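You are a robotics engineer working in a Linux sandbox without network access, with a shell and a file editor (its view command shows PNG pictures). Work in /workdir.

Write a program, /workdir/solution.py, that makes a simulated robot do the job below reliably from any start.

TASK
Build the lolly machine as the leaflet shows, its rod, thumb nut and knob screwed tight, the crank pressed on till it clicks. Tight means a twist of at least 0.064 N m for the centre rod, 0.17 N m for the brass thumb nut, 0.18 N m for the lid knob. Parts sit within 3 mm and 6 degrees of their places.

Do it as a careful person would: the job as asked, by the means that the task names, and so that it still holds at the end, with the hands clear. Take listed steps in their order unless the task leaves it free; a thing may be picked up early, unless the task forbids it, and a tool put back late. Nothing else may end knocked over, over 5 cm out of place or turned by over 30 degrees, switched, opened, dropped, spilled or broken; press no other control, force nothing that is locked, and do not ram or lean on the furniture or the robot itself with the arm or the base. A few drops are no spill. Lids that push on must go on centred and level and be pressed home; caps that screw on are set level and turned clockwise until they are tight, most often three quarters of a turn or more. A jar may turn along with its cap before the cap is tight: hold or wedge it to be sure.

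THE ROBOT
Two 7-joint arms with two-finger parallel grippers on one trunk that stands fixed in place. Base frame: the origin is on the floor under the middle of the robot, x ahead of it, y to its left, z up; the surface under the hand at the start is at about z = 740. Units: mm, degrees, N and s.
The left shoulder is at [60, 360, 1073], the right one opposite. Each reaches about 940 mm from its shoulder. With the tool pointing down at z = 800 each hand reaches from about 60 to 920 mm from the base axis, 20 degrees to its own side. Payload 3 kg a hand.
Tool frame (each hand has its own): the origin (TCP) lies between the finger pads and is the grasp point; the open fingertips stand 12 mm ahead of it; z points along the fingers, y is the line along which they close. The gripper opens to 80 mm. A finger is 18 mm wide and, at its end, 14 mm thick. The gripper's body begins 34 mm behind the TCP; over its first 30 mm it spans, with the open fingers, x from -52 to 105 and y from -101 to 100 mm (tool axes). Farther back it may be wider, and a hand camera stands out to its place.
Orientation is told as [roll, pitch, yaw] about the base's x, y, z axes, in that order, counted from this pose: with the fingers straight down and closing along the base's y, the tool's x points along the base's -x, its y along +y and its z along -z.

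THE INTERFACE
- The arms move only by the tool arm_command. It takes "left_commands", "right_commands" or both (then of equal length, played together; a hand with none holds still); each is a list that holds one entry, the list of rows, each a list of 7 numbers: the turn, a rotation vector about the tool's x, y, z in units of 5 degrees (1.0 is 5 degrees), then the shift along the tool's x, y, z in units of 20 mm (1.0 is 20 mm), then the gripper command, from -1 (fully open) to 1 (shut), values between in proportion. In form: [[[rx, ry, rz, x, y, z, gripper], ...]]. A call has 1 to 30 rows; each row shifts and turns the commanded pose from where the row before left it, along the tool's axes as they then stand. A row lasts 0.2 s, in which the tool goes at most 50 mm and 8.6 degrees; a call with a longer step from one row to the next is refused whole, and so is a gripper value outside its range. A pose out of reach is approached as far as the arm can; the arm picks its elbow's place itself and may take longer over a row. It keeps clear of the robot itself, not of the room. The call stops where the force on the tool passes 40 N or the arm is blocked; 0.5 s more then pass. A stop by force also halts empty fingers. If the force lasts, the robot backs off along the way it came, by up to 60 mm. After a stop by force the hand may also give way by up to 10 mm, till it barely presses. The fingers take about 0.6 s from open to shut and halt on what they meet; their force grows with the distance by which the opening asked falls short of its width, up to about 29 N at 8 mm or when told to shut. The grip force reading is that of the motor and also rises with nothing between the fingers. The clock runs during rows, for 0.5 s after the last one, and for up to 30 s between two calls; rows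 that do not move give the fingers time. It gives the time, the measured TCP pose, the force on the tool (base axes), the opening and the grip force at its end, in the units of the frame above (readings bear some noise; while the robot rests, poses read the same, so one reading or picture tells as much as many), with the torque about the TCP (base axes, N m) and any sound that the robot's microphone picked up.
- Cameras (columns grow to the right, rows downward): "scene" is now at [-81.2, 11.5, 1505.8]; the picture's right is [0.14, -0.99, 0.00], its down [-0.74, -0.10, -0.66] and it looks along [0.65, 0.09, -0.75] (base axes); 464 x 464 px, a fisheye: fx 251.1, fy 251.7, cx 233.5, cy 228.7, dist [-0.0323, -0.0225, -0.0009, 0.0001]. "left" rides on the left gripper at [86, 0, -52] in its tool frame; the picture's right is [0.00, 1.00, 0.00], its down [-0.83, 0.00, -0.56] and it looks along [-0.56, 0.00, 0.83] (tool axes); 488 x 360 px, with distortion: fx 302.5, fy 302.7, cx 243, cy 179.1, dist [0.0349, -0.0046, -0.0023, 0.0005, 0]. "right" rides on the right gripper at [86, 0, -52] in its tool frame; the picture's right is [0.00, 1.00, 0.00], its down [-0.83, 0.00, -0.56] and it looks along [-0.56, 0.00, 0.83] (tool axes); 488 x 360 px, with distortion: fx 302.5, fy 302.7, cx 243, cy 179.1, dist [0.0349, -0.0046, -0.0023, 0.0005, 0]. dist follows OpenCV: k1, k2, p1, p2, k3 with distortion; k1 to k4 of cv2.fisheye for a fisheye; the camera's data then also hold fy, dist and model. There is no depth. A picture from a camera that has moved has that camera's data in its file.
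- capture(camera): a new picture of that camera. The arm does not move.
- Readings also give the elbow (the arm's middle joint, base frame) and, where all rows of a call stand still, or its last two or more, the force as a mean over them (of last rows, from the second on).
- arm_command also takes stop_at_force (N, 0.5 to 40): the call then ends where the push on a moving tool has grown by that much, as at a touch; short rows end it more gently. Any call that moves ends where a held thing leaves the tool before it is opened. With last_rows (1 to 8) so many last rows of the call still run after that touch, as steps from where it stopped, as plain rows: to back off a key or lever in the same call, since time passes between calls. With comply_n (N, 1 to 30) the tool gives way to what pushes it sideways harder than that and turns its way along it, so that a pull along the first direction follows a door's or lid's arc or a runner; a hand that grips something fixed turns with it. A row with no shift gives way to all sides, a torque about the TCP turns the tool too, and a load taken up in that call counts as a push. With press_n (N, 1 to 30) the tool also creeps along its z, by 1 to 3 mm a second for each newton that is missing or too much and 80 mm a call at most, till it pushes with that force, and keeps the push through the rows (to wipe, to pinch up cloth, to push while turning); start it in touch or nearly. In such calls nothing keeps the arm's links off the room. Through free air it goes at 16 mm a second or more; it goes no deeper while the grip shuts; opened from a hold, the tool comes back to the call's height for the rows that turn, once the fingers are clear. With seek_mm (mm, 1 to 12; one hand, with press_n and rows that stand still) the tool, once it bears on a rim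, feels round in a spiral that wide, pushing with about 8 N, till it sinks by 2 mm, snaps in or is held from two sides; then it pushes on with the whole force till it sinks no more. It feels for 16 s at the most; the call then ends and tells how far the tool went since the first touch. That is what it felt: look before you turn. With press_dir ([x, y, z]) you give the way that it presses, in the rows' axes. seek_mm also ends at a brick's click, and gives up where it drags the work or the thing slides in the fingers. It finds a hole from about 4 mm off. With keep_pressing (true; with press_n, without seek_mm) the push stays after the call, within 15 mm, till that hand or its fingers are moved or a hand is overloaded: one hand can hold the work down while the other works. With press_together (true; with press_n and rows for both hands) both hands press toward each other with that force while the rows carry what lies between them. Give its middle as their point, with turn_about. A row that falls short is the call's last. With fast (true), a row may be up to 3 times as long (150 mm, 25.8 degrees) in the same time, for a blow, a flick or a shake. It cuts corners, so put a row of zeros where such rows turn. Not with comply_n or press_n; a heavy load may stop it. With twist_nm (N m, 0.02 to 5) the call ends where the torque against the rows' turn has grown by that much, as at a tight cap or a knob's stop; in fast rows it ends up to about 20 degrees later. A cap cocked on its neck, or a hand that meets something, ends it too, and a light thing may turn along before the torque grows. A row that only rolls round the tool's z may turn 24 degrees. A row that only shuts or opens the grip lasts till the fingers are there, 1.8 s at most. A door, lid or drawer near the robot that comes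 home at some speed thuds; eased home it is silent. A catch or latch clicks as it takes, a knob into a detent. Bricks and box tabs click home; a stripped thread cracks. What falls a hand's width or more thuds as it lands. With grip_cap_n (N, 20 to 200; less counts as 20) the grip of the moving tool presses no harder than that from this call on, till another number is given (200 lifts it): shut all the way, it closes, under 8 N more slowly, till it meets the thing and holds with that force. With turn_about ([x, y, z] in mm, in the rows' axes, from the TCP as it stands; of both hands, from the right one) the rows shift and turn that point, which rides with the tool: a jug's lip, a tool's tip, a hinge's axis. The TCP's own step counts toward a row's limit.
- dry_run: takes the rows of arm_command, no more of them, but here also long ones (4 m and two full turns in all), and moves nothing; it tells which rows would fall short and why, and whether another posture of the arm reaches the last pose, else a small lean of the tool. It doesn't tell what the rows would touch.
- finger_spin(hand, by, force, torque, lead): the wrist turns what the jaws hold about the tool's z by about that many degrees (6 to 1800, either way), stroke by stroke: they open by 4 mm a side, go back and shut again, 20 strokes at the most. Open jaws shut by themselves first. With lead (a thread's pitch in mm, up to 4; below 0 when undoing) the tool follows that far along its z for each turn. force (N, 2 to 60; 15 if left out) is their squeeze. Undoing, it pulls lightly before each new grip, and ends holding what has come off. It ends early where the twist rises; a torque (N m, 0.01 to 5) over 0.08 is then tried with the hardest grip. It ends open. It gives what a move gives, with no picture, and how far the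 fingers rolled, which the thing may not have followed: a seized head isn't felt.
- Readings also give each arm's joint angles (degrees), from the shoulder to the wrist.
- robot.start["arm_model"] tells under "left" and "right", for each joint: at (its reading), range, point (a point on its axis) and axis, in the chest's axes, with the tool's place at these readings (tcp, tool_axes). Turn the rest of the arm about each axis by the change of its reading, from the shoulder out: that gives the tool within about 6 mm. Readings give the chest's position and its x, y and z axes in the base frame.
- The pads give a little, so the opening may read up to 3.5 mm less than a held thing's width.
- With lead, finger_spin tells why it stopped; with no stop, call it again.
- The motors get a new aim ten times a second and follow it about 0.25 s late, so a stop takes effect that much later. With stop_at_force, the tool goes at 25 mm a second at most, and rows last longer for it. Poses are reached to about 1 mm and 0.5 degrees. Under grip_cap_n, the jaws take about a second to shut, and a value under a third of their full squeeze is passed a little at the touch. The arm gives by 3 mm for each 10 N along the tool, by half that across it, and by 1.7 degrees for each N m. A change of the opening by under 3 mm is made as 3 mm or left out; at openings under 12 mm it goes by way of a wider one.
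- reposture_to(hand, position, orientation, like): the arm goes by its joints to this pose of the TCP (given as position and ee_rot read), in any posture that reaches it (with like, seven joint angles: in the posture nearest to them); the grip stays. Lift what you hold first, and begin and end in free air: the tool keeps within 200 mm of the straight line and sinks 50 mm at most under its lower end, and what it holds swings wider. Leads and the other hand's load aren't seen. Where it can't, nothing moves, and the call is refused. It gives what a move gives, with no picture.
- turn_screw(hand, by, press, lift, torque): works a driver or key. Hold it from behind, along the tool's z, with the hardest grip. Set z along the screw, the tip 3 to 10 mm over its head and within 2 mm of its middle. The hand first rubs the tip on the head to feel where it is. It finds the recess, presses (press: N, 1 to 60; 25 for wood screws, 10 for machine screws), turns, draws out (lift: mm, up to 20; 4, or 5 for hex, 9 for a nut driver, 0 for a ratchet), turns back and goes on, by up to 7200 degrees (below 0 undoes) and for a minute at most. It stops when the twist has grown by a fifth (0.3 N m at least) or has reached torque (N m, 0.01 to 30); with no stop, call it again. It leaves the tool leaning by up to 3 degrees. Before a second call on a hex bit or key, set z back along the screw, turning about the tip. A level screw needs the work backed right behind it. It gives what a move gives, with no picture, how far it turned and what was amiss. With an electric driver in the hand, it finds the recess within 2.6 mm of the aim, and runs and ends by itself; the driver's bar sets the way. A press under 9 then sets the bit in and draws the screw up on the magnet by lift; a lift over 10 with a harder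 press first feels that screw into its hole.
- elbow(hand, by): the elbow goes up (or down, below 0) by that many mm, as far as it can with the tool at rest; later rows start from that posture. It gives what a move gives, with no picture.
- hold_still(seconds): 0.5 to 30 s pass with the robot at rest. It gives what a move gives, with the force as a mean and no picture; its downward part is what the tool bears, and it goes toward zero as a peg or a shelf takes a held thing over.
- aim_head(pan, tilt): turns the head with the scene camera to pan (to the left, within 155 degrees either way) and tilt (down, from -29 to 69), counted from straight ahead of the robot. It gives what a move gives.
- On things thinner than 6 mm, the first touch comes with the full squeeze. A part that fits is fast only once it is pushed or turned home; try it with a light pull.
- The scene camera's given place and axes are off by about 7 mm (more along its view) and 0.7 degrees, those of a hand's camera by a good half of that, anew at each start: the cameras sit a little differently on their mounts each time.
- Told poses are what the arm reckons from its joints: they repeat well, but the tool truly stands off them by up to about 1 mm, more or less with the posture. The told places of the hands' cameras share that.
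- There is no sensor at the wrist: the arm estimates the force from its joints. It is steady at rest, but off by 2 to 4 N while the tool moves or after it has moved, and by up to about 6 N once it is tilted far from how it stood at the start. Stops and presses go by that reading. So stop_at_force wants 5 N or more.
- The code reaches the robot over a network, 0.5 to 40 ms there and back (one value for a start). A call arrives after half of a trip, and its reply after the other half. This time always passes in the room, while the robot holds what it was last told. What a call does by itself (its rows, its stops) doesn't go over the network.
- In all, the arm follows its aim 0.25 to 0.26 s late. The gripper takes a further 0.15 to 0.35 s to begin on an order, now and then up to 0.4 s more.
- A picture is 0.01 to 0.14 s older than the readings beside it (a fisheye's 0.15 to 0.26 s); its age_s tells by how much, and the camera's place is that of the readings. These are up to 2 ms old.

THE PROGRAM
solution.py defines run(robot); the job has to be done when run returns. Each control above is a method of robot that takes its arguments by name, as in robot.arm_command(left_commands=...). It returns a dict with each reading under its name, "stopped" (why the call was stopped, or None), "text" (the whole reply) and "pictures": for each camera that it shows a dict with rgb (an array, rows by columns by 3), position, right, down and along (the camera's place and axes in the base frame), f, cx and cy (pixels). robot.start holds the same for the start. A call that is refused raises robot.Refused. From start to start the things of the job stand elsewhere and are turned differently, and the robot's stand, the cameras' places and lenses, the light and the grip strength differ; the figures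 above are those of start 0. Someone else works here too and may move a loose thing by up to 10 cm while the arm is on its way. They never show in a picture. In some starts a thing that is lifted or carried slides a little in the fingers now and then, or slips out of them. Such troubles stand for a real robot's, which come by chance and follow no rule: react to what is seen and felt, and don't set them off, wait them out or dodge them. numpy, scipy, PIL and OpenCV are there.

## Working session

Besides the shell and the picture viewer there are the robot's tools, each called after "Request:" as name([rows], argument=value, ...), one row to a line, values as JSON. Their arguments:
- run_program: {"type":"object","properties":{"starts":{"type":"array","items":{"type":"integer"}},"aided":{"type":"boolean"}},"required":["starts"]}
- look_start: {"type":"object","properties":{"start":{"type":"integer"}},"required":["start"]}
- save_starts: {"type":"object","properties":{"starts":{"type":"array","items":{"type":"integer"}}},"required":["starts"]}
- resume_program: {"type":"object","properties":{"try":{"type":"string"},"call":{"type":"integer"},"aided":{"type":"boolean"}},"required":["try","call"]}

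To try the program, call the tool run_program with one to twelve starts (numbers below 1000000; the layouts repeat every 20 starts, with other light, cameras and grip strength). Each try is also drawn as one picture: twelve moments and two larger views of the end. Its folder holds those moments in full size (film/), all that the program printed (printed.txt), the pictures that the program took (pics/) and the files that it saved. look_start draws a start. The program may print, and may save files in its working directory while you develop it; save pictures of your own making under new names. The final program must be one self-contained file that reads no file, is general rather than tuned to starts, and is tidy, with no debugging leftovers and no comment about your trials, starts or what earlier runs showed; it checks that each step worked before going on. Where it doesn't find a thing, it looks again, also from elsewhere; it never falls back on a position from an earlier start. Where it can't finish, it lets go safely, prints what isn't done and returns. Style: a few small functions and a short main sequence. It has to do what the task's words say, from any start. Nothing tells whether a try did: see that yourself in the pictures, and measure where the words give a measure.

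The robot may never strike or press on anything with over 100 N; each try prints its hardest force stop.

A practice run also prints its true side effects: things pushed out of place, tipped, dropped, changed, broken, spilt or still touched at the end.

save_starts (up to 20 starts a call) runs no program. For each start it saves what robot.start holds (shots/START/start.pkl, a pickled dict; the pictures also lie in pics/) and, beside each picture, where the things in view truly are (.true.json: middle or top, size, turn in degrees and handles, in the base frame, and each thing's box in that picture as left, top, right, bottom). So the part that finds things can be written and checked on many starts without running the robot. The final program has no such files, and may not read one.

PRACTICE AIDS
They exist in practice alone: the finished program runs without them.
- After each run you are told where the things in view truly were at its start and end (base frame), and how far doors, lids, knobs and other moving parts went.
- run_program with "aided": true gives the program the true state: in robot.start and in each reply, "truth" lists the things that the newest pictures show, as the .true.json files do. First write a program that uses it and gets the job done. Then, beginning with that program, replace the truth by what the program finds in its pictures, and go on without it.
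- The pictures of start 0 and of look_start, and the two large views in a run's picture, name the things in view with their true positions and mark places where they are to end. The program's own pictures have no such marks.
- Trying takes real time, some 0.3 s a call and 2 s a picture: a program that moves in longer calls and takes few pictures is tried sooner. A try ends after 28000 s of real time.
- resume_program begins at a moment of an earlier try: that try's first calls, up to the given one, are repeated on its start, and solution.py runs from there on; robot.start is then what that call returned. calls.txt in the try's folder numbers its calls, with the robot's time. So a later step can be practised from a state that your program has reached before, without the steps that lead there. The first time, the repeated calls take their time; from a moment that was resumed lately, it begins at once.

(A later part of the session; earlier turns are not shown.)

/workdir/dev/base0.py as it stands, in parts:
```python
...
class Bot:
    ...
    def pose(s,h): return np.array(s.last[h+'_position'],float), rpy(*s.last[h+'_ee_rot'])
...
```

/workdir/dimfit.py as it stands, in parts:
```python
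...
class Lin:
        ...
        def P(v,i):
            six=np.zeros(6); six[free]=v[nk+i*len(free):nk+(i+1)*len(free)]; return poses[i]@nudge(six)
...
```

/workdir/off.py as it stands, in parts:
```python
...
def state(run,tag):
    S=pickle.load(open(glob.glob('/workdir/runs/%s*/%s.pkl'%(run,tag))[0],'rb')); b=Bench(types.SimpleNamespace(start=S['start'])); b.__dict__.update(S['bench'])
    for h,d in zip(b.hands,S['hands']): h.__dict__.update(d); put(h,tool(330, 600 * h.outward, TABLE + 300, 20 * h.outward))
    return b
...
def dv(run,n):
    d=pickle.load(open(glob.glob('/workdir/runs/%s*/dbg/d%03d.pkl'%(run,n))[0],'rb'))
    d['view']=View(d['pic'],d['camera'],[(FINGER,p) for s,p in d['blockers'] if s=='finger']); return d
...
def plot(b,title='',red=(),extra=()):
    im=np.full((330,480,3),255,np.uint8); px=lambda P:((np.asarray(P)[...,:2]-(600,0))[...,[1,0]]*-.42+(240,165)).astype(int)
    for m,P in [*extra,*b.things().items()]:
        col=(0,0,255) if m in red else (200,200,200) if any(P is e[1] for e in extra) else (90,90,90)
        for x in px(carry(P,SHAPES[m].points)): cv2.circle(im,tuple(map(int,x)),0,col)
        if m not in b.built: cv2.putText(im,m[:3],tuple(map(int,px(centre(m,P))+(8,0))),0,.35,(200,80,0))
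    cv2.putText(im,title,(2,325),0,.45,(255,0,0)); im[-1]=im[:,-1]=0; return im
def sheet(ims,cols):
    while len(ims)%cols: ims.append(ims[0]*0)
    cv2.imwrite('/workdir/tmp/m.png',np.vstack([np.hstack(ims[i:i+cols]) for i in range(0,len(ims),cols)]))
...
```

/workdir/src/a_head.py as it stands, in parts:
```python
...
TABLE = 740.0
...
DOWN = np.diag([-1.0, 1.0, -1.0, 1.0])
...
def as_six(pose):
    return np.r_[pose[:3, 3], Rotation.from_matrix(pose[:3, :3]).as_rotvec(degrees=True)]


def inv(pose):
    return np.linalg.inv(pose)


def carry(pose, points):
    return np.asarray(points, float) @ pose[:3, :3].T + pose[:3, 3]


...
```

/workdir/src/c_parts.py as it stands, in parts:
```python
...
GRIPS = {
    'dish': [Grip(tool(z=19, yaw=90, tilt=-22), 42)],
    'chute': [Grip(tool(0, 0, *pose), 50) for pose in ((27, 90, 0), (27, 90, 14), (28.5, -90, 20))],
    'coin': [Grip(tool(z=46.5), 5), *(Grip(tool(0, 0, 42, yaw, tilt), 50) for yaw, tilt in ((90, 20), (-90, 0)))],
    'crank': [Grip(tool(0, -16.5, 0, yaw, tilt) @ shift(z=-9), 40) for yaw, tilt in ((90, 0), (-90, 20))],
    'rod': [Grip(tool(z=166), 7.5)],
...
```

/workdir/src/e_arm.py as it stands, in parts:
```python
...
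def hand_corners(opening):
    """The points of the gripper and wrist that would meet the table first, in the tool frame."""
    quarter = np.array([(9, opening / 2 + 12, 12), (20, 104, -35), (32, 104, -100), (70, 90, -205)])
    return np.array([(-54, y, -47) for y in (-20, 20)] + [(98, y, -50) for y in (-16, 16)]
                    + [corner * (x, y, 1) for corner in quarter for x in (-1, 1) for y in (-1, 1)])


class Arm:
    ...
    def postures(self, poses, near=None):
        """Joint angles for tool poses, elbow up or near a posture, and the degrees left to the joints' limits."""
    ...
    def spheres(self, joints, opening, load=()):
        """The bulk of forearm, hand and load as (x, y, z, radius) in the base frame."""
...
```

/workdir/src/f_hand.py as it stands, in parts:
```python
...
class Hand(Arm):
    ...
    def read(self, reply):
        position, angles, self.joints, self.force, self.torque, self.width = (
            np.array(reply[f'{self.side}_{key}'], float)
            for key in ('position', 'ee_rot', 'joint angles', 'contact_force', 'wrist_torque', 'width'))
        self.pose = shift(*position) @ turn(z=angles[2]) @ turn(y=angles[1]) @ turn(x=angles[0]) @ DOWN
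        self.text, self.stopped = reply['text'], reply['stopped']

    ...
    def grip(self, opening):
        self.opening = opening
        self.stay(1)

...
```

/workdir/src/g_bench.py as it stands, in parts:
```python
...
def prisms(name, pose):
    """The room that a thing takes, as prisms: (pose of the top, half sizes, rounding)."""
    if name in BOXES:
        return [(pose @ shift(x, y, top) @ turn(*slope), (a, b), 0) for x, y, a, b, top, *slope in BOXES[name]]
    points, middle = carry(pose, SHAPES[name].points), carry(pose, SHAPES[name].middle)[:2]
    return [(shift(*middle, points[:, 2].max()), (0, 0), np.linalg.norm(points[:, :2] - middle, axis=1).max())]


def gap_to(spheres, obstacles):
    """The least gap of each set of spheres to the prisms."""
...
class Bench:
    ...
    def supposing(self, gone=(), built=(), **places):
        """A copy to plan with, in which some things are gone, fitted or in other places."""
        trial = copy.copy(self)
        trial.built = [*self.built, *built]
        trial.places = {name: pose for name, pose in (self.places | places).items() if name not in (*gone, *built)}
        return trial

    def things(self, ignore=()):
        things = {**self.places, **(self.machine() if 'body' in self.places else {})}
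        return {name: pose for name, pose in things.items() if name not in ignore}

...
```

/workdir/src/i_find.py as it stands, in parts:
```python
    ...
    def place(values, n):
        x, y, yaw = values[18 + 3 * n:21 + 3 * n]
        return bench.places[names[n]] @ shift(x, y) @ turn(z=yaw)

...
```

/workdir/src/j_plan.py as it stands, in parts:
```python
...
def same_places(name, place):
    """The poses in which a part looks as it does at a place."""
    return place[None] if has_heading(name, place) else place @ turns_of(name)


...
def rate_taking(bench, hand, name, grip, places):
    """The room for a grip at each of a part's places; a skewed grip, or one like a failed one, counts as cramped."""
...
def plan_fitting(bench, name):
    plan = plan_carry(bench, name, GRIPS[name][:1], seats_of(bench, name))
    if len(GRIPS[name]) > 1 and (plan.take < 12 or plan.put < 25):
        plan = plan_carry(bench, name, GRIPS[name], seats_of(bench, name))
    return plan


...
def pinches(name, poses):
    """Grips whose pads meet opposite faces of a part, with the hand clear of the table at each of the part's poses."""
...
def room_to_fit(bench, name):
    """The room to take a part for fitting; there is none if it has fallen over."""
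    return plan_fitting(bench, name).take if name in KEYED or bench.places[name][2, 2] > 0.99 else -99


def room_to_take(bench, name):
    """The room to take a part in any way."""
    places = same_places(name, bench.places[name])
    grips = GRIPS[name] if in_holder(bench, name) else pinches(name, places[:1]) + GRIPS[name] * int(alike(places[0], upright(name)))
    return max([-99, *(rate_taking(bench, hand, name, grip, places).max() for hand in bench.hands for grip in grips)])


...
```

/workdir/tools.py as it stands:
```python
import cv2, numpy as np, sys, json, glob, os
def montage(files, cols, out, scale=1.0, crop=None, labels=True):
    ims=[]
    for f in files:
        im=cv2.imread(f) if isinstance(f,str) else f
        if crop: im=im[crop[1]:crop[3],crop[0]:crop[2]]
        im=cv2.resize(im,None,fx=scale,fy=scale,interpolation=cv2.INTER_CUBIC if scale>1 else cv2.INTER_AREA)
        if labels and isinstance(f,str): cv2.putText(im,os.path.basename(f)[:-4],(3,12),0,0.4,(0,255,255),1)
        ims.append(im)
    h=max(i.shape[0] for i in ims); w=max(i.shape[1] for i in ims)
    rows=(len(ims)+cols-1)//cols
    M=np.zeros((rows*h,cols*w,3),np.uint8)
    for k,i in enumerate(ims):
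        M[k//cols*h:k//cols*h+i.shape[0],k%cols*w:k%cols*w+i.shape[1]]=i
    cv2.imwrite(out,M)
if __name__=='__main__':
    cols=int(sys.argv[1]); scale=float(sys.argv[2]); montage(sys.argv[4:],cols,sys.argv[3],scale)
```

Request:
run_program(starts=[271,252,253,254,255,256,257,258,259,260,261,262], aided=true)

```text
start 271: the program ran to its end; ended at 1733 s after 917 calls; force stops 0; side effects: none; picture: runs/053_start271/film.png
truly, at the start (base frame, mm): lolly machine body middle [698.0, 364.0, 798.0], turned 151.0 degrees; catch dish middle [498.0, 113.0, 749.0], turned -43.0 degrees; chute plate middle [568.0, 297.0, 752.0], turned -98.0 degrees; coin mechanism middle [488.0, 294.0, 771.0], turned -95.0 degrees; feed bowl middle [700.0, 134.0, 757.0], turned 13.0 degrees; portion rotor middle [758.0, -109.0, 750.0], turned -163.0 degrees; rotor guard middle [419.0, 286.0, 749.0], turned -80.0 degrees; globe seat middle [658.0, -71.0, 748.0], turned 112.0 degrees; clear globe middle [814.0, -253.0, 790.0], turned 109.0 degrees; globe top plate middle [548.0, -193.0, 749.0], turned 116.0 degrees; domed lid middle [665.0, -230.0, 756.0], turned -49.0 degrees; centre rod middle [489.0, 208.0, 838.0], turned -95.0 degrees; brass thumb nut middle [679.0, 13.0, 747.0], turned 37.0 degrees; lid knob middle [386.0, -158.0, 751.0], turned 8.0 degrees; timber parts holder middle [497.0, 303.0, 757.0], turned -95.0 degrees
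truly, at the end (base frame, mm): lolly machine body middle [598.0, 156.0, 798.0], turned -15.0 degrees; catch dish middle [584.0, 99.0, 757.0], turned 18.0 degrees; coin mechanism middle [590.0, 121.0, 817.0], turned -15.0 degrees; feed bowl middle [605.0, 182.0, 861.0], turned 14.0 degrees; portion rotor middle [605.0, 183.0, 859.0], turned 152.0 degrees; rotor guard middle [606.0, 182.0, 877.0], turned -108.0 degrees; globe seat middle [605.0, 181.0, 881.0], turned 156.0 degrees; clear globe middle [606.0, 181.0, 932.0], turned 153.0 degrees; domed lid middle [605.0, 182.0, 996.0], turned -139.0 degrees; crank handle middle [586.0, 107.0, 811.0], turned -15.0 degrees; centre rod middle [605.0, 182.0, 937.0], turned -69.0 degrees; lid knob middle [605.0, 182.0, 1023.0], turned 32.0 degrees

start 252: the program ran to its end; ended at 1865 s after 1078 calls; force stops 0; side effects: none; picture: runs/053_start252/film.png
truly, at the start (base frame, mm): lolly machine body middle [583.0, 88.0, 798.0], turned -96.0 degrees; catch dish middle [573.0, 252.0, 749.0], turned 5.0 degrees; chute plate middle [436.0, 75.0, 752.0], turned -126.0 degrees; coin mechanism middle [373.0, 276.0, 771.0], turned -90.0 degrees; feed bowl middle [655.0, 264.0, 757.0], turned -23.0 degrees; portion rotor middle [658.0, -47.0, 750.0], turned 62.0 degrees; rotor guard middle [618.0, 397.0, 749.0], turned -72.0 degrees; globe seat middle [597.0, -344.0, 748.0], turned -151.0 degrees; clear globe middle [499.0, -153.0, 790.0], turned 166.0 degrees; globe top plate middle [812.0, -188.0, 749.0], turned -63.0 degrees; domed lid middle [785.0, -33.0, 756.0], turned 110.0 degrees; crank handle middle [658.0, 187.0, 748.0], turned -3.0 degrees; centre rod middle [380.0, 191.0, 838.0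], turned -90.0 degrees; lid knob middle [478.0, -19.0, 751.0], turned 59.0 degrees; timber parts holder middle [381.0, 286.0, 757.0], turned -90.0 degrees; lolly machine leaflet middle [898.0, 337.0, 873.0], turned -81.0 degrees
truly, at the end (base frame, mm): lolly machine body middle [598.0, 97.0, 798.0], turned -149.0 degrees; catch dish middle [567.0, 149.0, 757.0], turned -25.0 degrees; chute plate middle [580.0, 127.0, 780.0], turned -149.0 degrees; coin mechanism middle [579.0, 128.0, 817.0], turned -149.0 degrees; feed bowl middle [611.0, 74.0, 861.0], turned 138.0 degrees; portion rotor middle [612.0, 74.0, 859.0], turned -78.0 degrees; rotor guard middle [611.0, 74.0, 877.0], turned 78.0 degrees; globe seat middle [611.0, 74.0, 881.0], turned -170.0 degrees; clear globe middle [611.0, 74.0, 932.0], turned -159.0 degrees; crank handle middle [572.0, 141.0, 811.0], turned -149.0 degrees; centre rod middle [611.0, 74.0, 937.0], turned 31.0 degrees; lid knob middle [478.0, -19.0, 751.0], turned 59.0 degrees; timber parts holder middle [381.0, 286.0, 757.0], turned -90.0 degrees; lolly machine leaflet middle [898.0, 337.0, 873.0], turned -81.0 degrees

start 253: the program ran to its end; ended at 1717 s after 976 calls; force stops 0; side effects: none; picture: runs/053_start253/film.png
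truly, at the start (base frame, mm): lolly machine body middle [547.0, 131.0, 798.0], turned -2.0 degrees; catch dish middle [423.0, -107.0, 749.0], turned 97.0 degrees; chute plate middle [386.0, 418.0, 752.0], turned 96.0 degrees; coin mechanism middle [402.0, 232.0, 771.0], turned -80.0 degrees; feed bowl middle [557.0, 410.0, 757.0], turned 148.0 degrees; portion rotor middle [691.0, 154.0, 750.0], turned -88.0 degrees; rotor guard middle [663.0, 434.0, 749.0], turned 179.0 degrees; globe seat middle [382.0, 36.0, 748.0], turned -148.0 degrees; clear globe middle [670.0, -297.0, 790.0], turned -75.0 degrees; globe top plate middle [571.0, -127.0, 749.0], turned -151.0 degrees; domed lid middle [712.0, 4.0, 756.0], turned -106.0 degrees; crank handle middle [655.0, 291.0, 748.0], turned -13.0 degrees; centre rod middle [425.0, 149.0, 838.0], turned -80.0 degrees; brass thumb nut middle [576.0, -47.0, 747.0], turned 74.0 degrees; lid knob middle [675.0, -108.0, 751.0], turned 176.0 degrees; timber parts holder middle [409.0, 243.0, 757.0], turned -80.0 degrees
truly, at the end (base frame, mm): lolly machine body middle [549.0, 124.0, 798.0], turned 179.0 degrees; catch dish middle [550.0, 183.0, 757.0], turned 126.0 degrees; chute plate middle [549.0, 158.0, 780.0], turned 179.0 degrees; coin mechanism middle [550.0, 160.0, 817.0], turned 179.0 degrees; feed bowl middle [548.0, 97.0, 861.0], turned 129.0 degrees; portion rotor middle [548.0, 96.0, 859.0], turned 61.0 degrees; rotor guard middle [548.0, 97.0, 877.0], turned -32.0 degrees; globe seat middle [548.0, 96.0, 881.0], turned -169.0 degrees; clear globe middle [548.0, 96.0, 932.0], turned -16.0 degrees; globe top plate middle [549.0, 97.0, 984.0], turned -37.0 degrees; domed lid middle [549.0, 97.0, 996.0],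 turned 104.0 degrees; crank handle middle [550.0, 175.0, 811.0], turned 179.0 degrees; centre rod middle [548.0, 97.0, 937.0], turned 107.0 degrees; brass thumb nut middle [548.0, 97.0, 1000.0], turned 22.0 degrees; lid knob middle [548.0, 97.0, 1023.0], turned -13.0 degrees

start 254: the program ran to its end; ended at 1729 s after 975 calls; force stops 0; side effects: none; picture: runs/053_start254/film.png
truly, at the start (base frame, mm): lolly machine body middle [515.0, -107.0, 798.0], turned 117.0 degrees; catch dish middle [577.0, 175.0, 749.0], turned 173.0 degrees; chute plate middle [568.0, 95.0, 752.0], turned -52.0 degrees; coin mechanism middle [393.0, 186.0, 771.0], turned -101.0 degrees; feed bowl middle [682.0, 269.0, 757.0], turned 153.0 degrees; portion rotor middle [700.0, 3.0, 750.0], turned -26.0 degrees; rotor guard middle [510.0, 309.0, 749.0], turned -130.0 degrees; globe seat middle [357.0, -434.0, 748.0], turned 49.0 degrees; clear globe middle [658.0, -480.0, 790.0], turned -166.0 degrees; globe top plate middle [477.0, -397.0, 749.0], turned 128.0 degrees; domed lid middle [626.0, -298.0, 756.0], turned 77.0 degrees; centre rod middle [385.0, 101.0, 838.0], turned -101.0 degrees; brass thumb nut middle [681.0, -66.0, 747.0], turned -37.0 degrees; lid knob middle [367.0, -69.0, 751.0], turned -105.0 degrees; timber parts holder middle [403.0, 194.0, 757.0], turned -101.0 degrees
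truly, at the end (base frame, mm): lolly machine body middle [546.0, -77.0, 798.0], turned -46.0 degrees; feed bowl middle [566.0, -58.0, 861.0], turned 103.0 degrees; portion rotor middle [566.0, -58.0, 859.0], turned 108.0 degrees; rotor guard middle [565.0, -59.0, 877.0], turned 93.0 degrees; globe seat middle [565.0, -59.0, 881.0], turned 169.0 degrees; clear globe middle [565.0, -59.0, 932.0], turned -117.0 degrees; domed lid middle [564.0, -58.0, 996.0], turned 91.0 degrees; centre rod middle [565.0, -58.0, 937.0], turned -118.0 degrees; lid knob middle [565.0, -58.0, 1023.0], turned 179.0 degrees

start 255: the program ran to its end; ended at 1435 s after 827 calls; force stops 0; side effects: none; picture: runs/053_start255/film.png
truly, at the start (base frame, mm): lolly machine body middle [511.0, -135.0, 798.0], turned -86.0 degrees; catch dish middle [674.0, -48.0, 749.0], turned 155.0 degrees; chute plate middle [614.0, 80.0, 752.0], turned 12.0 degrees; coin mechanism middle [420.0, 197.0, 771.0], turned -104.0 degrees; feed bowl middle [705.0, 187.0, 757.0], turned 54.0 degrees; portion rotor middle [754.0, -158.0, 750.0], turned 61.0 degrees; rotor guard middle [553.0, 187.0, 749.0], turned -123.0 degrees; globe seat middle [384.0, 20.0, 748.0], turned -30.0 degrees; clear globe middle [498.0, -477.0, 790.0], turned 99.0 degrees; globe top plate middle [327.0, -444.0, 749.0], turned 149.0 degrees; domed lid middle [544.0, -350.0, 756.0], turned -30.0 degrees; crank handle middle [585.0, 19.0, 748.0], turned 50.0 degrees; centre rod middle [407.0, 113.0, 838.0], turned -104.0 degrees; lid knob middle [543.0, -255.0, 751.0], turned 34.0 degrees; timber parts holder middle [431.0, 205.0, 757.0], turned -104.0 degrees
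truly, at the end (base frame, mm): lolly machine body middle [514.0, -134.0, 798.0], turned -87.0 degrees; catch dish middle [455.0, -137.0, 757.0], turned -75.0 degrees; chute plate middle [480.0, -135.0, 780.0], turned -87.0 degrees; coin mechanism middle [479.0, -136.0, 817.0], turned -87.0 degrees; feed bowl middle [541.0, -133.0, 861.0], turned -6.0 degrees; portion rotor middle [541.0, -133.0, 859.0], turned -116.0 degrees; rotor guard middle [542.0, -133.0, 877.0], turned 59.0 degrees; globe seat middle [541.0, -133.0, 881.0], turned -58.0 degrees; clear globe middle [541.0, -134.0, 932.0], turned 72.0 degrees; globe top plate middle [542.0, -133.0, 984.0], turned 128.0 degrees; domed lid middle [542.0, -133.0, 996.0], turned 18.0 degrees; crank handle middle [464.0, -137.0, 811.0], turned -87.0 degrees; centre rod middle [541.0, -132.0, 937.0], turned -147.0 degrees; brass thumb nut middle [541.0, -132.0, 1000.0], turned -81.0 degrees; lid knob middle [541.0, -132.0, 1023.0], turned 177.0 degrees

start 256: the program ran to its end; ended at 1477 s after 880 calls; force stops 0; side effects: none; picture: runs/053_start256/film.png
truly, at the start (base frame, mm): lolly machine body middle [636.0, -106.0, 798.0], turned 93.0 degrees; catch dish middle [565.0, 58.0, 749.0], turned 53.0 degrees; chute plate middle [626.0, 202.0, 752.0], turned 162.0 degrees; coin mechanism middle [407.0, 157.0, 771.0], turned -77.0 degrees; feed bowl middle [508.0, 394.0, 757.0], turned 85.0 degrees; portion rotor middle [286.0, -28.0, 750.0], turned -33.0 degrees; rotor guard middle [608.0, 332.0, 749.0], turned 95.0 degrees; globe seat middle [383.0, -222.0, 748.0], turned -23.0 degrees; clear globe middle [742.0, -308.0, 790.0], turned -105.0 degrees; globe top plate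 middle [427.0, -350.0, 749.0], turned -139.0 degrees; domed lid middle [548.0, -250.0, 756.0], turned 158.0 degrees; crank handle middle [419.0, 433.0, 748.0], turned 128.0 degrees; centre rod middle [435.0, 76.0, 838.0], turned -77.0 degrees; timber parts holder middle [413.0, 169.0, 757.0], turned -77.0 degrees; lolly machine leaflet middle [843.0, 173.0, 873.0], turned -92.0 degrees
truly, at the end (base frame, mm): feed bowl middle [654.0, -92.0, 861.0], turned -158.0 degrees; portion rotor middle [654.0, -92.0, 859.0], turned 26.0 degrees; rotor guard middle [654.0, -92.0, 877.0], turned 34.0 degrees; globe seat middle [654.0, -93.0, 881.0], turned 8.0 degrees; clear globe middle [653.0, -92.0, 932.0], turned 120.0 degrees; globe top plate middle [654.0, -92.0, 984.0], turned 174.0 degrees; domed lid middle [654.0, -93.0, 996.0], turned -52.0 degrees; centre rod middle [655.0, -92.0, 937.0], turned 15.0 degrees

start 257: the program ran to its end; ended at 1337 s after 752 calls; force stops 0; side effects: none; picture: runs/053_start257/film.png
truly, at the start (base frame, mm): lolly machine body middle [668.0, 20.0, 798.0], turned -161.0 degrees; catch dish middle [404.0, 51.0, 749.0], turned -12.0 degrees; chute plate middle [569.0, 368.0, 752.0], turned -74.0 degrees; coin mechanism middle [452.0, 303.0, 771.0], turned -93.0 degrees; feed bowl middle [581.0, 459.0, 757.0], turned 92.0 degrees; portion rotor middle [539.0, 212.0, 750.0], turned 95.0 degrees; rotor guard middle [740.0, 202.0, 749.0], turned 87.0 degrees; globe seat middle [796.0, -163.0, 748.0], turned 165.0 degrees; clear globe middle [660.0, -364.0, 790.0], turned -95.0 degrees; globe top plate middle [354.0, -171.0, 749.0], turned 33.0 degrees; domed lid middle [457.0, -227.0, 756.0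], turned 24.0 degrees; crank handle middle [411.0, 518.0, 748.0], turned 119.0 degrees; centre rod middle [455.0, 218.0, 838.0], turned -93.0 degrees; lid knob middle [531.0, -7.0, 751.0], turned -26.0 degrees; timber parts holder middle [461.0, 313.0, 757.0], turned -93.0 degrees
truly, at the end (base frame, mm): lolly machine body middle [675.0, 18.0, 798.0], turned -163.0 degrees; catch dish middle [658.0, 75.0, 757.0], turned 64.0 degrees; coin mechanism middle [664.0, 52.0, 817.0], turned -163.0 degrees; feed bowl middle [684.0, -8.0, 861.0], turned -135.0 degrees; portion rotor middle [683.0, -8.0, 859.0], turned -68.0 degrees; rotor guard middle [683.0, -7.0, 877.0], turned 179.0 degrees; globe seat middle [684.0, -9.0, 881.0], turned 74.0 degrees; clear globe middle [683.0, -9.0, 932.0], turned -33.0 degrees; globe top plate middle [683.0, -9.0, 984.0], turned -97.0 degrees; crank handle middle [660.0, 66.0, 811.0], turned -163.0 degrees; centre rod middle [683.0, -8.0, 937.0], turned -118.0 degrees

start 258: the program ran to its end; ended at 1568 s after 907 calls; force stops 0; side effects: none; picture: runs/053_start258/film.png
truly, at the start (base frame, mm): lolly machine body middle [589.0, 87.0, 798.0], turned -90.0 degrees; catch dish middle [696.0, 479.0, 749.0], turned -59.0 degrees; chute plate middle [425.0, 155.0, 752.0], turned 14.0 degrees; coin mechanism middle [424.0, 360.0, 771.0], turned -91.0 degrees; feed bowl middle [552.0, 456.0, 757.0], turned 73.0 degrees; portion rotor middle [654.0, 203.0, 750.0], turned -149.0 degrees; rotor guard middle [687.0, 338.0, 749.0], turned -64.0 degrees; globe seat middle [572.0, -47.0, 748.0], turned 118.0 degrees; clear globe middle [709.0, -289.0, 790.0], turned 32.0 degrees; globe top plate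 middle [427.0, -244.0, 749.0], turned -66.0 degrees; domed lid middle [416.0, -91.0, 756.0], turned -83.0 degrees; crank handle middle [578.0, 253.0, 748.0], turned -145.0 degrees; centre rod middle [431.0, 274.0, 838.0], turned -91.0 degrees; brass thumb nut middle [367.0, 64.0, 747.0], turned -80.0 degrees; lid knob middle [555.0, -130.0, 751.0], turned -109.0 degrees; timber parts holder middle [433.0, 369.0, 757.0], turned -91.0 degrees
truly, at the end (base frame, mm): lolly machine body middle [596.0, 86.0, 798.0], turned -91.0 degrees; catch dish middle [537.0, 87.0, 757.0], turned 90.0 degrees; coin mechanism middle [560.0, 87.0, 817.0], turned -91.0 degrees; feed bowl middle [623.0, 86.0, 861.0], turned -133.0 degrees; portion rotor middle [623.0, 86.0, 859.0], turned -16.0 degrees; rotor guard middle [623.0, 85.0, 877.0], turned 51.0 degrees; globe seat middle [623.0, 86.0, 881.0], turned 130.0 degrees; clear globe middle [623.0, 86.0, 932.0], turned 91.0 degrees; domed lid middle [624.0, 86.0, 996.0], turned 81.0 degrees; crank handle middle [545.0, 87.0, 811.0], turned -91.0 degrees; centre rod middle [623.0, 85.0, 937.0], turned -104.0 degrees; lid knob middle [623.0, 85.0, 1023.0], turned -126.0 degrees; timber parts holder middle [432.0, 369.0, 757.0], turned -91.0 degrees

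start 259: the program ran to its end; ended at 1960 s after 1146 calls; force stops 1, the hardest at 40 N; side effects: none; picture: runs/053_start259/film.png
truly, at the start (base frame, mm): lolly machine body middle [688.0, -52.0, 798.0], turned 85.0 degrees; catch dish middle [559.0, 367.0, 749.0], turned -28.0 degrees; chute plate middle [683.0, 225.0, 752.0], turned 66.0 degrees; coin mechanism middle [376.0, 199.0, 771.0], turned -64.0 degrees; feed bowl middle [375.0, 25.0, 757.0], turned -69.0 degrees; portion rotor middle [611.0, 99.0, 750.0], turned -32.0 degrees; rotor guard middle [507.0, 465.0, 749.0], turned -60.0 degrees; globe seat middle [483.0, -405.0, 748.0], turned -76.0 degrees; clear globe middle [584.0, -291.0, 790.0], turned -169.0 degrees; globe top plate middle [503.0, -73.0, 749.0], turned 76.0 degrees; domed lid middle [710.0, -387.0, 756.0], turned 130.0 degrees; crank handle middle [475.0, 45.0, 748.0], turned -103.0 degrees; centre rod middle [420.0, 126.0, 838.0], turned -64.0 degrees; brass thumb nut middle [824.0, -149.0, 747.0], turned 114.0 degrees; timber parts holder middle [379.0, 212.0, 757.0], turned -64.0 degrees; lolly machine leaflet middle [864.0, 330.0, 873.0], turned -93.0 degrees
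truly, at the end (base frame, mm): lolly machine body middle [626.0, -3.0, 798.0], turned -76.0 degrees; catch dish middle [568.0, -18.0, 757.0], turned 83.0 degrees; chute plate middle [593.0, -12.0, 780.0], turned -76.0 degrees; coin mechanism middle [591.0, -12.0, 817.0], turned -76.0 degrees; feed bowl middle [652.0, 4.0, 861.0], turned -132.0 degrees; portion rotor middle [652.0, 3.0, 859.0], turned 72.0 degrees; rotor guard middle [652.0, 3.0, 877.0], turned 119.0 degrees; globe seat middle [653.0, 3.0, 881.0], turned 115.0 degrees; clear globe middle [653.0, 2.0, 932.0], turned 25.0 degrees; domed lid middle [653.0, 2.0, 996.0], turned -21.0 degrees; crank handle middle [577.0, -16.0, 811.0], turned -76.0 degrees; centre rod middle [652.0, 3.0, 937.0], turned 89.0 degrees; lid knob middle [652.0, 3.0, 1023.0], turned 111.0 degrees

start 260: the program ran to its end; ended at 1418 s after 790 calls; force stops 0; side effects: none; picture: runs/053_start260/film.png
truly, at the start (base frame, mm): lolly machine body middle [476.0, 20.0, 798.0], turned -58.0 degrees; catch dish middle [497.0, 468.0, 749.0], turned -68.0 degrees; chute plate middle [622.0, 211.0, 752.0], turned 173.0 degrees; coin mechanism middle [475.0, 291.0, 771.0], turned -92.0 degrees; feed bowl middle [622.0, 395.0, 757.0], turned -34.0 degrees; portion rotor middle [748.0, -17.0, 750.0], turned 176.0 degrees; rotor guard middle [701.0, 242.0, 749.0], turned 65.0 degrees; globe seat middle [387.0, -187.0, 748.0], turned 73.0 degrees; clear globe middle [507.0, -395.0, 790.0], turned 104.0 degrees; globe top plate middle [617.0, -169.0, 749.0], turned -135.0 degrees; domed lid middle [372.0, -322.0, 756.0], turned 22.0 degrees; crank handle middle [641.0, -6.0, 748.0], turned 41.0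 degrees; centre rod middle [480.0, 205.0, 838.0], turned -92.0 degrees; brass thumb nut middle [664.0, -86.0, 747.0], turned 147.0 degrees; lid knob middle [543.0, -134.0, 751.0], turned 8.0 degrees; timber parts holder middle [483.0, 300.0, 757.0], turned -92.0 degrees
truly, at the end (base frame, mm): lolly machine body middle [486.0, 25.0, 798.0], turned -31.0 degrees; catch dish middle [455.0, -26.0, 757.0], turned -77.0 degrees; coin mechanism middle [467.0, -6.0, 817.0], turned -31.0 degrees; feed bowl middle [499.0, 48.0, 861.0], turned 126.0 degrees; portion rotor middle [499.0, 47.0, 859.0], turned 54.0 degrees; rotor guard middle [499.0, 47.0, 877.0], turned -24.0 degrees; globe seat middle [499.0, 47.0, 881.0], turned 165.0 degrees; clear globe middle [499.0, 47.0, 932.0], turned -122.0 degrees; domed lid middle [499.0, 47.0, 996.0], turned -99.0 degrees; crank handle middle [459.0, -19.0, 811.0], turned -31.0 degrees; centre rod middle [500.0, 48.0, 937.0], turned 120.0 degrees; lid knob middle [500.0, 48.0, 1023.0], turned 84.0 degrees

start 261: the program ran to its end; ended at 1595 s after 877 calls; force stops 0; side effects: none; picture: runs/053_start261/film.png
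truly, at the start (base frame, mm): lolly machine body middle [601.0, -7.0, 798.0], turned -88.0 degrees; catch dish middle [432.0, 166.0, 749.0], turned -12.0 degrees; chute plate middle [513.0, 469.0, 752.0], turned -124.0 degrees; coin mechanism middle [496.0, 248.0, 771.0], turned -90.0 degrees; feed bowl middle [680.0, 503.0, 757.0], turned -4.0 degrees; portion rotor middle [640.0, 181.0, 750.0], turned -3.0 degrees; rotor guard middle [732.0, 221.0, 749.0], turned -27.0 degrees; globe seat middle [645.0, -444.0, 748.0], turned 151.0 degrees; clear globe middle [492.0, -156.0, 790.0], turned -135.0 degrees; globe top plate middle [820.0, -109.0, 749.0], turned 73.0 degrees; domed lid middle [743.0, 20.0, 756.0], turned -93.0 degrees; centre rod middle [504.0, 163.0, 838.0], turned -90.0 degrees; brass thumb nut middle [620.0, -285.0, 747.0], turned -82.0 degrees; lid knob middle [667.0, -132.0, 751.0], turned 133.0 degrees; timber parts holder middle [504.0, 258.0, 757.0], turned -90.0 degrees
truly, at the end (base frame, mm): lid knob middle [580.0, -64.0, 1023.0], turned 129.0 degrees

start 262: the program ran to its end; ended at 1561 s after 887 calls; force stops 0; side effects: none; picture: runs/053_start262/film.png
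truly, at the start (base frame, mm): lolly machine body middle [647.0, -18.0, 798.0], turned -94.0 degrees; catch dish middle [795.0, -144.0, 749.0], turned -37.0 degrees; chute plate middle [447.0, -14.0, 752.0], turned -41.0 degrees; coin mechanism middle [496.0, 169.0, 771.0], turned -89.0 degrees; feed bowl middle [712.0, 156.0, 757.0], turned -131.0 degrees; portion rotor middle [670.0, 299.0, 750.0], turned -35.0 degrees; rotor guard middle [425.0, 176.0, 749.0], turned 3.0 degrees; globe seat middle [589.0, -395.0, 748.0], turned 45.0 degrees; clear globe middle [785.0, -305.0, 790.0], turned -35.0 degrees; globe top plate middle [721.0, -442.0, 749.0], turned 49.0 degrees; domed lid middle [668.0, -139.0, 756.0], turned 87.0 degrees; crank handle middle [602.0, 343.0, 748.0], turned 103.0 degrees; centre rod middle [506.0, 84.0, 838.0], turned -89.0 degrees; lid knob middle [569.0, -162.0, 751.0], turned -50.0 degrees; timber parts holder middle [505.0, 179.0, 757.0], turned -89.0 degrees
truly, at the end (base frame, mm): lolly machine body middle [672.0, -23.0, 798.0], turned -105.0 degrees; globe seat middle [698.0, -30.0, 881.0], turned -146.0 degrees; clear globe middle [698.0, -30.0, 932.0], turned -6.0 degrees; globe top plate middle [698.0, -30.0, 984.0], turned -96.0 degrees; domed lid middle [698.0, -30.0, 996.0], turned 70.0 degrees; lid knob middle [698.0, -30.0, 1023.0], turned -168.0 degrees
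```

```bash
cd /workdir && ./ev 053 'cocked' 150
```

```text
== 053_start252
219 not ready crank -99 [0. 0.24 0.97] crank left 12.29 29.84 [0. 0.24 0.97]
431 TROUBLE the rotor is not where it was
432 NOW rotor [683, -92, 750] 62 0
581 TROUBLE the seat slipped out of the fingers [628.91 -52.36 988.36]
582 NOW seat [623, -21, 749] 15 3
625 TROUBLE the seat slipped out of the fingers [624.74 -22.08 864.76]
626 NOW seat [625, -21, 749] 12 3
669 TROUBLE the seat slipped out of the fingers [625.36 -21.06 761.27]
670 NOW seat [628, -23, 748] 11 0
842 TROUBLE the nut slipped out of the fingers [380.27 -19.67 760.53]
843 NOW nut [374, -21, 747] -96 0
946 TROUBLE the lid slipped out of the fingers [759.92 10.01 933.54]
947 NOW lid [748, -1, 756] 105 0
975 not ready lid -36.17 [0. 0. 1.] lid
975 TROUBLE the lid lies so that no hand can take it
1007 not ready lid -35.29 [0. 0. 1.] lid
1038 not ready lid -34.68 [0. 0. 1.] lid
1070 not ready lid -34.34 [0. 0. 1.] lid
1071 FAILED dev limit
== 053_start253
76 TROUBLE the body is not where it was
77 NOW body [577, 178, 798] -2 0
121 TROUBLE the body slipped out of the fingers [578.36 204.13 760.86]
122 NOW body [576, 178, 798] -1 0
398 TROUBLE the rod slipped out of the fingers [423.52 150.5 791. ]
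399 NOW rod [424, 147, 838] -80 1
975 DONE
== 053_start254
256 TROUBLE the crank slipped out of the fingers [ 370.58 -142.72 772.03]
257 NOW crank [378, -190, 748] 6 104
279 not ready crank -99 [0. 0.24 0.97] crank left 39.59 49.44 [0. 0.24 0.97]
339 TROUBLE the crank slipped out of the fingers [ 412.93 -202.21 831.58]
340 NOW crank [509, -239, 748] -54 104
770 not ready nut -256 [0. 0. 1.] nut right 15.45 40.55 [0. 0. 1.]
974 DONE
== 053_start255
826 DONE
== 053_start256
879 DONE
== 053_start257
751 DONE
== 053_start258
216 not ready crank -11.39 [0. 0.24 0.97] crank left 28.45 35.63 [0. 0.24 0.97]
382 TROUBLE the bowl is not where it was
383 NOW bowl [535, 548, 757] 65 0
906 DONE
== 053_start259
225 not ready crank -12.11 [0. 0.24 0.97] crank right 27.81 33.33 [0. 0.24 0.97]
643 TROUBLE the plate slipped out of the fingers [524.57 -60.03 942.44]
644 NOW plate [490, -71, 749] 98 1
796 TROUBLE the nut slipped out of the fingers [ 807.88 -115.55 844.05]
797 NOW nut [814, -162, 751] 146 90
813 not ready nut -99 [-0.13 0.99 0.03] nut right 0.89 53.62 [-0.08 0.57 0.82]
838 > arm_command stopped in row 3 (right hand): the force on the tool passed its limit at 40 N (the readings are from after the stop); the commanded 
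838 TROUBLE something lies under the nut
839 NOW nut [550, -225, 768] -125 145
864 not ready nut -99 [0. 1. 0.] nut right 17.03 55.34 [0. 0.57 0.82]
918 TROUBLE the nut is not where it was
919 NOW nut [552, -227, 747] -127 180
1145 DONE
== 053_start260
78 not ready dish -99 [0. 0. 1.] dish left 29.55 43.24 [0. 0. 1.]
789 DONE
== 053_start261
513 TROUBLE the seat is not where it was
514 NOW seat [665, -505, 748] 152 0
785 not ready knob -256 [0. 0. 1.] knob right 35.76 56.37 [0. 0. 1.]
876 DONE
== 053_start262
434 TROUBLE the rotor slipped out of the fingers [684.12 238.15 792.22]
435 NOW rotor [685, 249, 750] -107 0
568 TROUBLE the seat slipped out of the fingers [ 664.63 -199.12 820.25]
569 NOW seat [678, -206, 748] -129 0
886 DONE
== 053_start271
126 not ready chute -7.72 [0. 0.28 0.96] chute left -3 53.63 [0. 0.28 0.96]
138 TROUBLE something is in the way of the chute
139 NOW chute [568, 297, 752] -98 16
165 not ready chute -7.53 [0. 0.28 0.96] chute left -3.88 54.92 [0. 0.28 0.96]
206 not ready chute -7.58 [0. 0.28 0.96] chute left -7.58 57.04 [0. 0.28 0.96]
916 DONE
```

```bash
cd /workdir && ./lr 053_start259 810 845 230 30; cat > tmp/x.py <<'E'
exec(open('off.py').read())
b=state('053_start252','trouble'); print(b.built,b.places.keys())
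n='lid'; places=same_places(n,b.places[n]); print(room_to_fit(b,n),room_to_take(b,n))
grips=pinches(n,places[:1]); print(len(grips),[(round(as_six(g.pose@DOWN)[2]),round(np.degrees(np.arccos(-g.pose[2,2]))),round(g.width)) for g in grips][:30])
for h in b.hands:
  for g in GRIPS[n]:
    print(h.side,rate_taking(b,h,n,g,places).round().astype(int))
for gone in ['leaflet'],['holder']: print(gone,room_to_fit(b.supposing(gone=gone),n),room_to_take(b.supposing(gone=gone),n))
sheet([plot(b)],1)
E
OMP_NUM_THREADS=1 python3 - < tmp/x.py
```

```text
[813 1200s] closer nut d129 0.64 0.43 [-0.13  0.99  0.03] [ 814.   -161.49  750.94]
[813 1200s] not ready nut  -99 [-0.13  0.99  0.03] nut right 0.89 53.62 [-0.08  0.57  0.82]
[818 1229s] measure nut d131 [ 0.08  0.01 -0.24  0.01 -0.1  -0.  ] 0.59 0.59
[822 1233s] measure nut d132 [ 0.22  0.03 -0.43  0.12 -0.91 -0.02] 0.63 0.63
[828 1239s] gripped nut  24.8 23.37 [-0.2  0.5 -1. ]
[830 1240s] load nut d133 [-0.31  0.03  0.13 -1.86 -2.05 34.28] 0.19 0.43 24.8 
[836 1252s] load nut d134 [0.   0.07 0.28 0.04 0.08 0.05] 0.62 0.67 24.8 
[838 1254s]    > arm_command stopped in row 3 (right hand): the force on the tool passed its limit at 40 N (the readings are from after the stop); the commanded pose is now the measured one
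[838 1254s] set down nut  [-0.75  8.07 10.96 -0.03 -0.15 -0.29] [0.6 0.6 2.3]
[838 1254s] TROUBLE something lies under the nut  [0. 0. 0.]
[839 1254s] NOW nut [550.0, -225.0, 768.0] -125.0 145 @ 839
[844 1264s] load nut d135 [ 0.    0.22 -0.29 -0.02  0.05  0.11] 0.59 0.59 24.8 
['dish', 'chute', 'coin', 'crank', 'rod', 'bowl', 'rotor', 'guard', 'seat', 'globe', 'plate', 'nut'] dict_keys(['leaflet', 'knob', 'holder', 'body', 'lid'])
-35.285699207615124 -35.285699207615124
10 [(16, 10, 68), (15, 5, 68), (15, 0, 68), (17, 5, 68), (16, 10, 68), (16, 15, 68), (16, 10, 68), (15, 5, 68), (15, 0, 68), (15, 5, 68)]
left [-201 -201 -201 -201 -201 -201 -201 -201 -201 -201 -201 -201 -201 -200 -200 -200 -200 -200 -200 -200 -200 -200 -200 -201]
left [-272 -272 -272 -216 -160 -107 -109 -112 -132 -165 -178 -207 -249 -270 -243 -208 -165 -211 -268 -272 -272 -272 -272 -272]
left [-249 -271 -243 -207 -165 -212 -268 -272 -272 -272 -272 -272 -272 -272 -271 -215 -159 -106 -109 -113 -132 -165 -178 -207]
right [-217 -217 -217 -217 -217 -217 -217 -217 -217 -217 -217 -217 -217 -217 -217 -217 -217 -217 -217 -217 -217 -217 -217 -217]
right [-148 -137 -139 -142 -137 -121  -96  -70  -49  -35  -99  -99 -118 -170 -224 -256 -256 -256 -256 -256 -256 -256 -220 -176]
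right [-118 -170 -224 -256 -256 -256 -256 -256 -256 -256 -219 -176 -148 -137 -139 -142 -137 -121  -96  -70  -49  -35  -99  -99]
['leaflet'] -35.285699207615124 -35.285699207615124
['holder'] -35.285699207615124 -35.285699207615124
```

View /workdir/runs/053_start252/film.png

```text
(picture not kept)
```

```bash
cd /workdir && grep -B8 -A3 "passed its limit" runs/051_start205/log.txt | cut -c1-170 | head -30; cat > tmp/x.py <<'E'
exec(open('off.py').read())
def report(b,h,P,w,ignore):
    j,s=h.postures([P]); S=h.spheres(j,w)
    print('pose',as_six(P@DOWN),j[0],s)
    for k in range(S.shape[1]):
        g={n:gap_to(S[:,k:k+1],prisms(n,p))[0] for n,p in b.things(ignore).items()}; n=min(g,key=g.get)
        if g[n]<15: print('  sphere',k-S.shape[1],S[0,k],n,round(g[n],1))
    print('  corners',np.sort(carry(P,hand_corners(w))[:,2]-TABLE)[:4],'spheres over table',(S[0,-9:,2]-S[0,-9:,3]-TABLE))
b=state('053_start252','trouble'); p=plan_fitting(b,'lid'); report(b,p.hand,p.place@p.grip.pose,80,['lid'])
h=b.hands[1]; pl=same_places('lid',b.places['lid']); report(b,h,pl[9]@GRIPS['lid'][1].pose,80,['lid'])
b=state('053_start259','plate'); h=b.hands[1]; d=dv('053_start259',134); P=d['camera']@inv(h.mount); report(b,h,P,25,['nut'])
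print(as_six(inv(P)@d['items'][0][1]))
E
OMP_NUM_THREADS=1 python3 - < tmp/x.py; ls runs/053_start259/pics | sed -n '/^83/p;/^84/p' | head -20; sed -n 836,842p runs/053_start259/calls.txt
```

```text
pose [748.08  -2.07 756.59   5.89  14.22 -44.74] [23.61 76.44  1.83 40.49 13.1  69.03 63.79] [5.49]
  sphere -11 [695.64  50.37 846.86  21.  ] body 2.3
  sphere -4 [682.59  -4.42 982.92  58.  ] globe -2.8
  corners [2.67 2.67 7.33 7.33] spheres over table [101.82 149.94 207.9  160.63 164.67 184.92 208.15 188.09 209.03]
pose [748.08  -2.07 756.59  17.65  -7.31 134.05] [  23.61   76.41    1.83   40.54   13.1    69.   -116.22] [5.54]
  sphere -4 [682.56  -4.44 982.92  58.  ] globe -2.8
  corners [2.67 2.67 7.33 7.33] spheres over table [101.82 149.94 207.9  160.63 164.67 184.92 208.19 188.18 209.18]
pose [ 552.   -227.8   782.2    11.06   58.61  -80.39] [ -2.31  40.76   3.77 109.51  42.14  72.63  59.8 ] [58.24]
  corners [ 2.81 18.21 23.95 30.04] spheres over table [ 73.78 100.83 135.79 134.2  164.75 194.3  276.39 309.89 411.99]
[ -6.14   3.91   4.74 -54.95  92.88 -97.32]
833_right.json
833_right.png
838_right.json
838_right.png
843_right.json
843_right.png
846_scene.json
846_scene.png
836 1251.5 s capture
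837 1252.5 s arm_command
838 1253.6 s arm_command
839 1253.6 s capture
840 1260.3 s arm_command
841 1261.7 s arm_command
842 1262.8 s arm_command
```

```bash
cd /workdir && grep -n -E "TROUBLE|NOW|not ready|plan |4[0-9] N|FAILED" runs/051_start205/log.txt | cut -c1-210 | sed -n 4,40p; ls runs/051_start205/
```

```text
83:[238 298s] plan crank  right 10.71 39.17 0
140:[344 414s] TROUBLE the crank is not fast in its place  [0. 0. 0.]
141:[345 414s] NOW crank [588.0, -89.0, 772.0] -13.0 150 @ 345
175:[471 655s] not ready crank  -99.0 [-0.51  0.86  0.05] crank left 0.23 28.19 [-0.7  -0.71  0.08]
186:[512 753s] not ready crank  -99.0 [ 0.59 -0.79  0.14] crank left 35.86 45.42 [ 0.5  -0.52  0.69]
196:[554 839s] not ready crank  -19.14 [0.   0.24 0.97] crank right -1.08 20.13 [0.   0.24 0.97]
201:[566 884s]    > arm_command the right forearm leant on something, up to 46 N | hardest press of base, trunk or arm so far: 46 N | stopped in row 1 (right hand): the arm was blocked (forearm on something out
203:[566 884s] TROUBLE the right hand was held up: stopped in row 1 (right hand): the arm was blocked (forearm on something outside); the commanded pose is now the measured one  [0. 0. 0.]
204:[568 889s]    > arm_command the right forearm leant on something, up to 7 N | hardest press of base, trunk or arm so far: 46 N
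205:[569 890s]    > arm_command hardest press of base, trunk or arm so far: 46 N
206:[570 891s]    > arm_command hardest press of base, trunk or arm so far: 46 N
208:[572 896s]    > arm_command hardest press of base, trunk or arm so far: 46 N
209:[573 896s]    > arm_command hardest press of base, trunk or arm so far: 46 N
210:[574 897s]    > arm_command hardest press of base, trunk or arm so far: 46 N
212:[576 903s]    > arm_command hardest press of base, trunk or arm so far: 46 N
213:[577 903s]    > arm_command hardest press of base, trunk or arm so far: 46 N
214:[578 907s]    > arm_command hardest press of base, trunk or arm so far: 46 N
215:[579 908s]    > arm_command hardest press of base, trunk or arm so far: 46 N
216:[580 909s]    > arm_command hardest press of base, trunk or arm so far: 46 N
217:[582 912s]    > arm_command hardest press of base, trunk or arm so far: 46 N
218:[583 913s]    > arm_command hardest press of base, trunk or arm so far: 46 N
219:[584 914s]    > arm_command hardest press of base, trunk or arm so far: 46 N
220:[586 918s]    > arm_command hardest press of base, trunk or arm so far: 46 N
221:[587 918s]    > arm_command hardest press of base, trunk or arm so far: 46 N
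223:[588 920s]    > reposture_to hardest press of base, trunk or arm so far: 46 N
225:[589 925s]    > arm_command hardest press of base, trunk or arm so far: 46 N
226:[590 926s]    > arm_command hardest press of base, trunk or arm so far: 46 N
227:[591 927s]    > arm_command hardest press of base, trunk or arm so far: 46 N
231:[592 927s] not ready crank  -18.77 [0.   0.24 0.97] crank left -0.96 34.86 [0.   0.24 0.97]
232:[593 962s]    > arm_command hardest press of base, trunk or arm so far: 46 N
233:[594 962s]    > arm_command hardest press of base, trunk or arm so far: 46 N
234:[595 966s]    > arm_command hardest press of base, trunk or arm so far: 46 N
235:[596 967s]    > arm_command hardest press of base, trunk or arm so far: 46 N
236:[597 970s]    > arm_command hardest press of base, trunk or arm so far: 46 N
237:[598 970s]    > arm_command hardest press of base, trunk or arm so far: 46 N
239:[600 972s]    > arm_command hardest press of base, trunk or arm so far: 46 N
240:[601 974s]    > arm_command hardest press of base, trunk or arm so far: 46 N
body.pkl
calls.txt
chute.pkl
coin.pkl
dbg
dish.pkl
film
film.png
log.txt
pics
printed.txt
solution.py
survey.pkl
trouble.pkl
```

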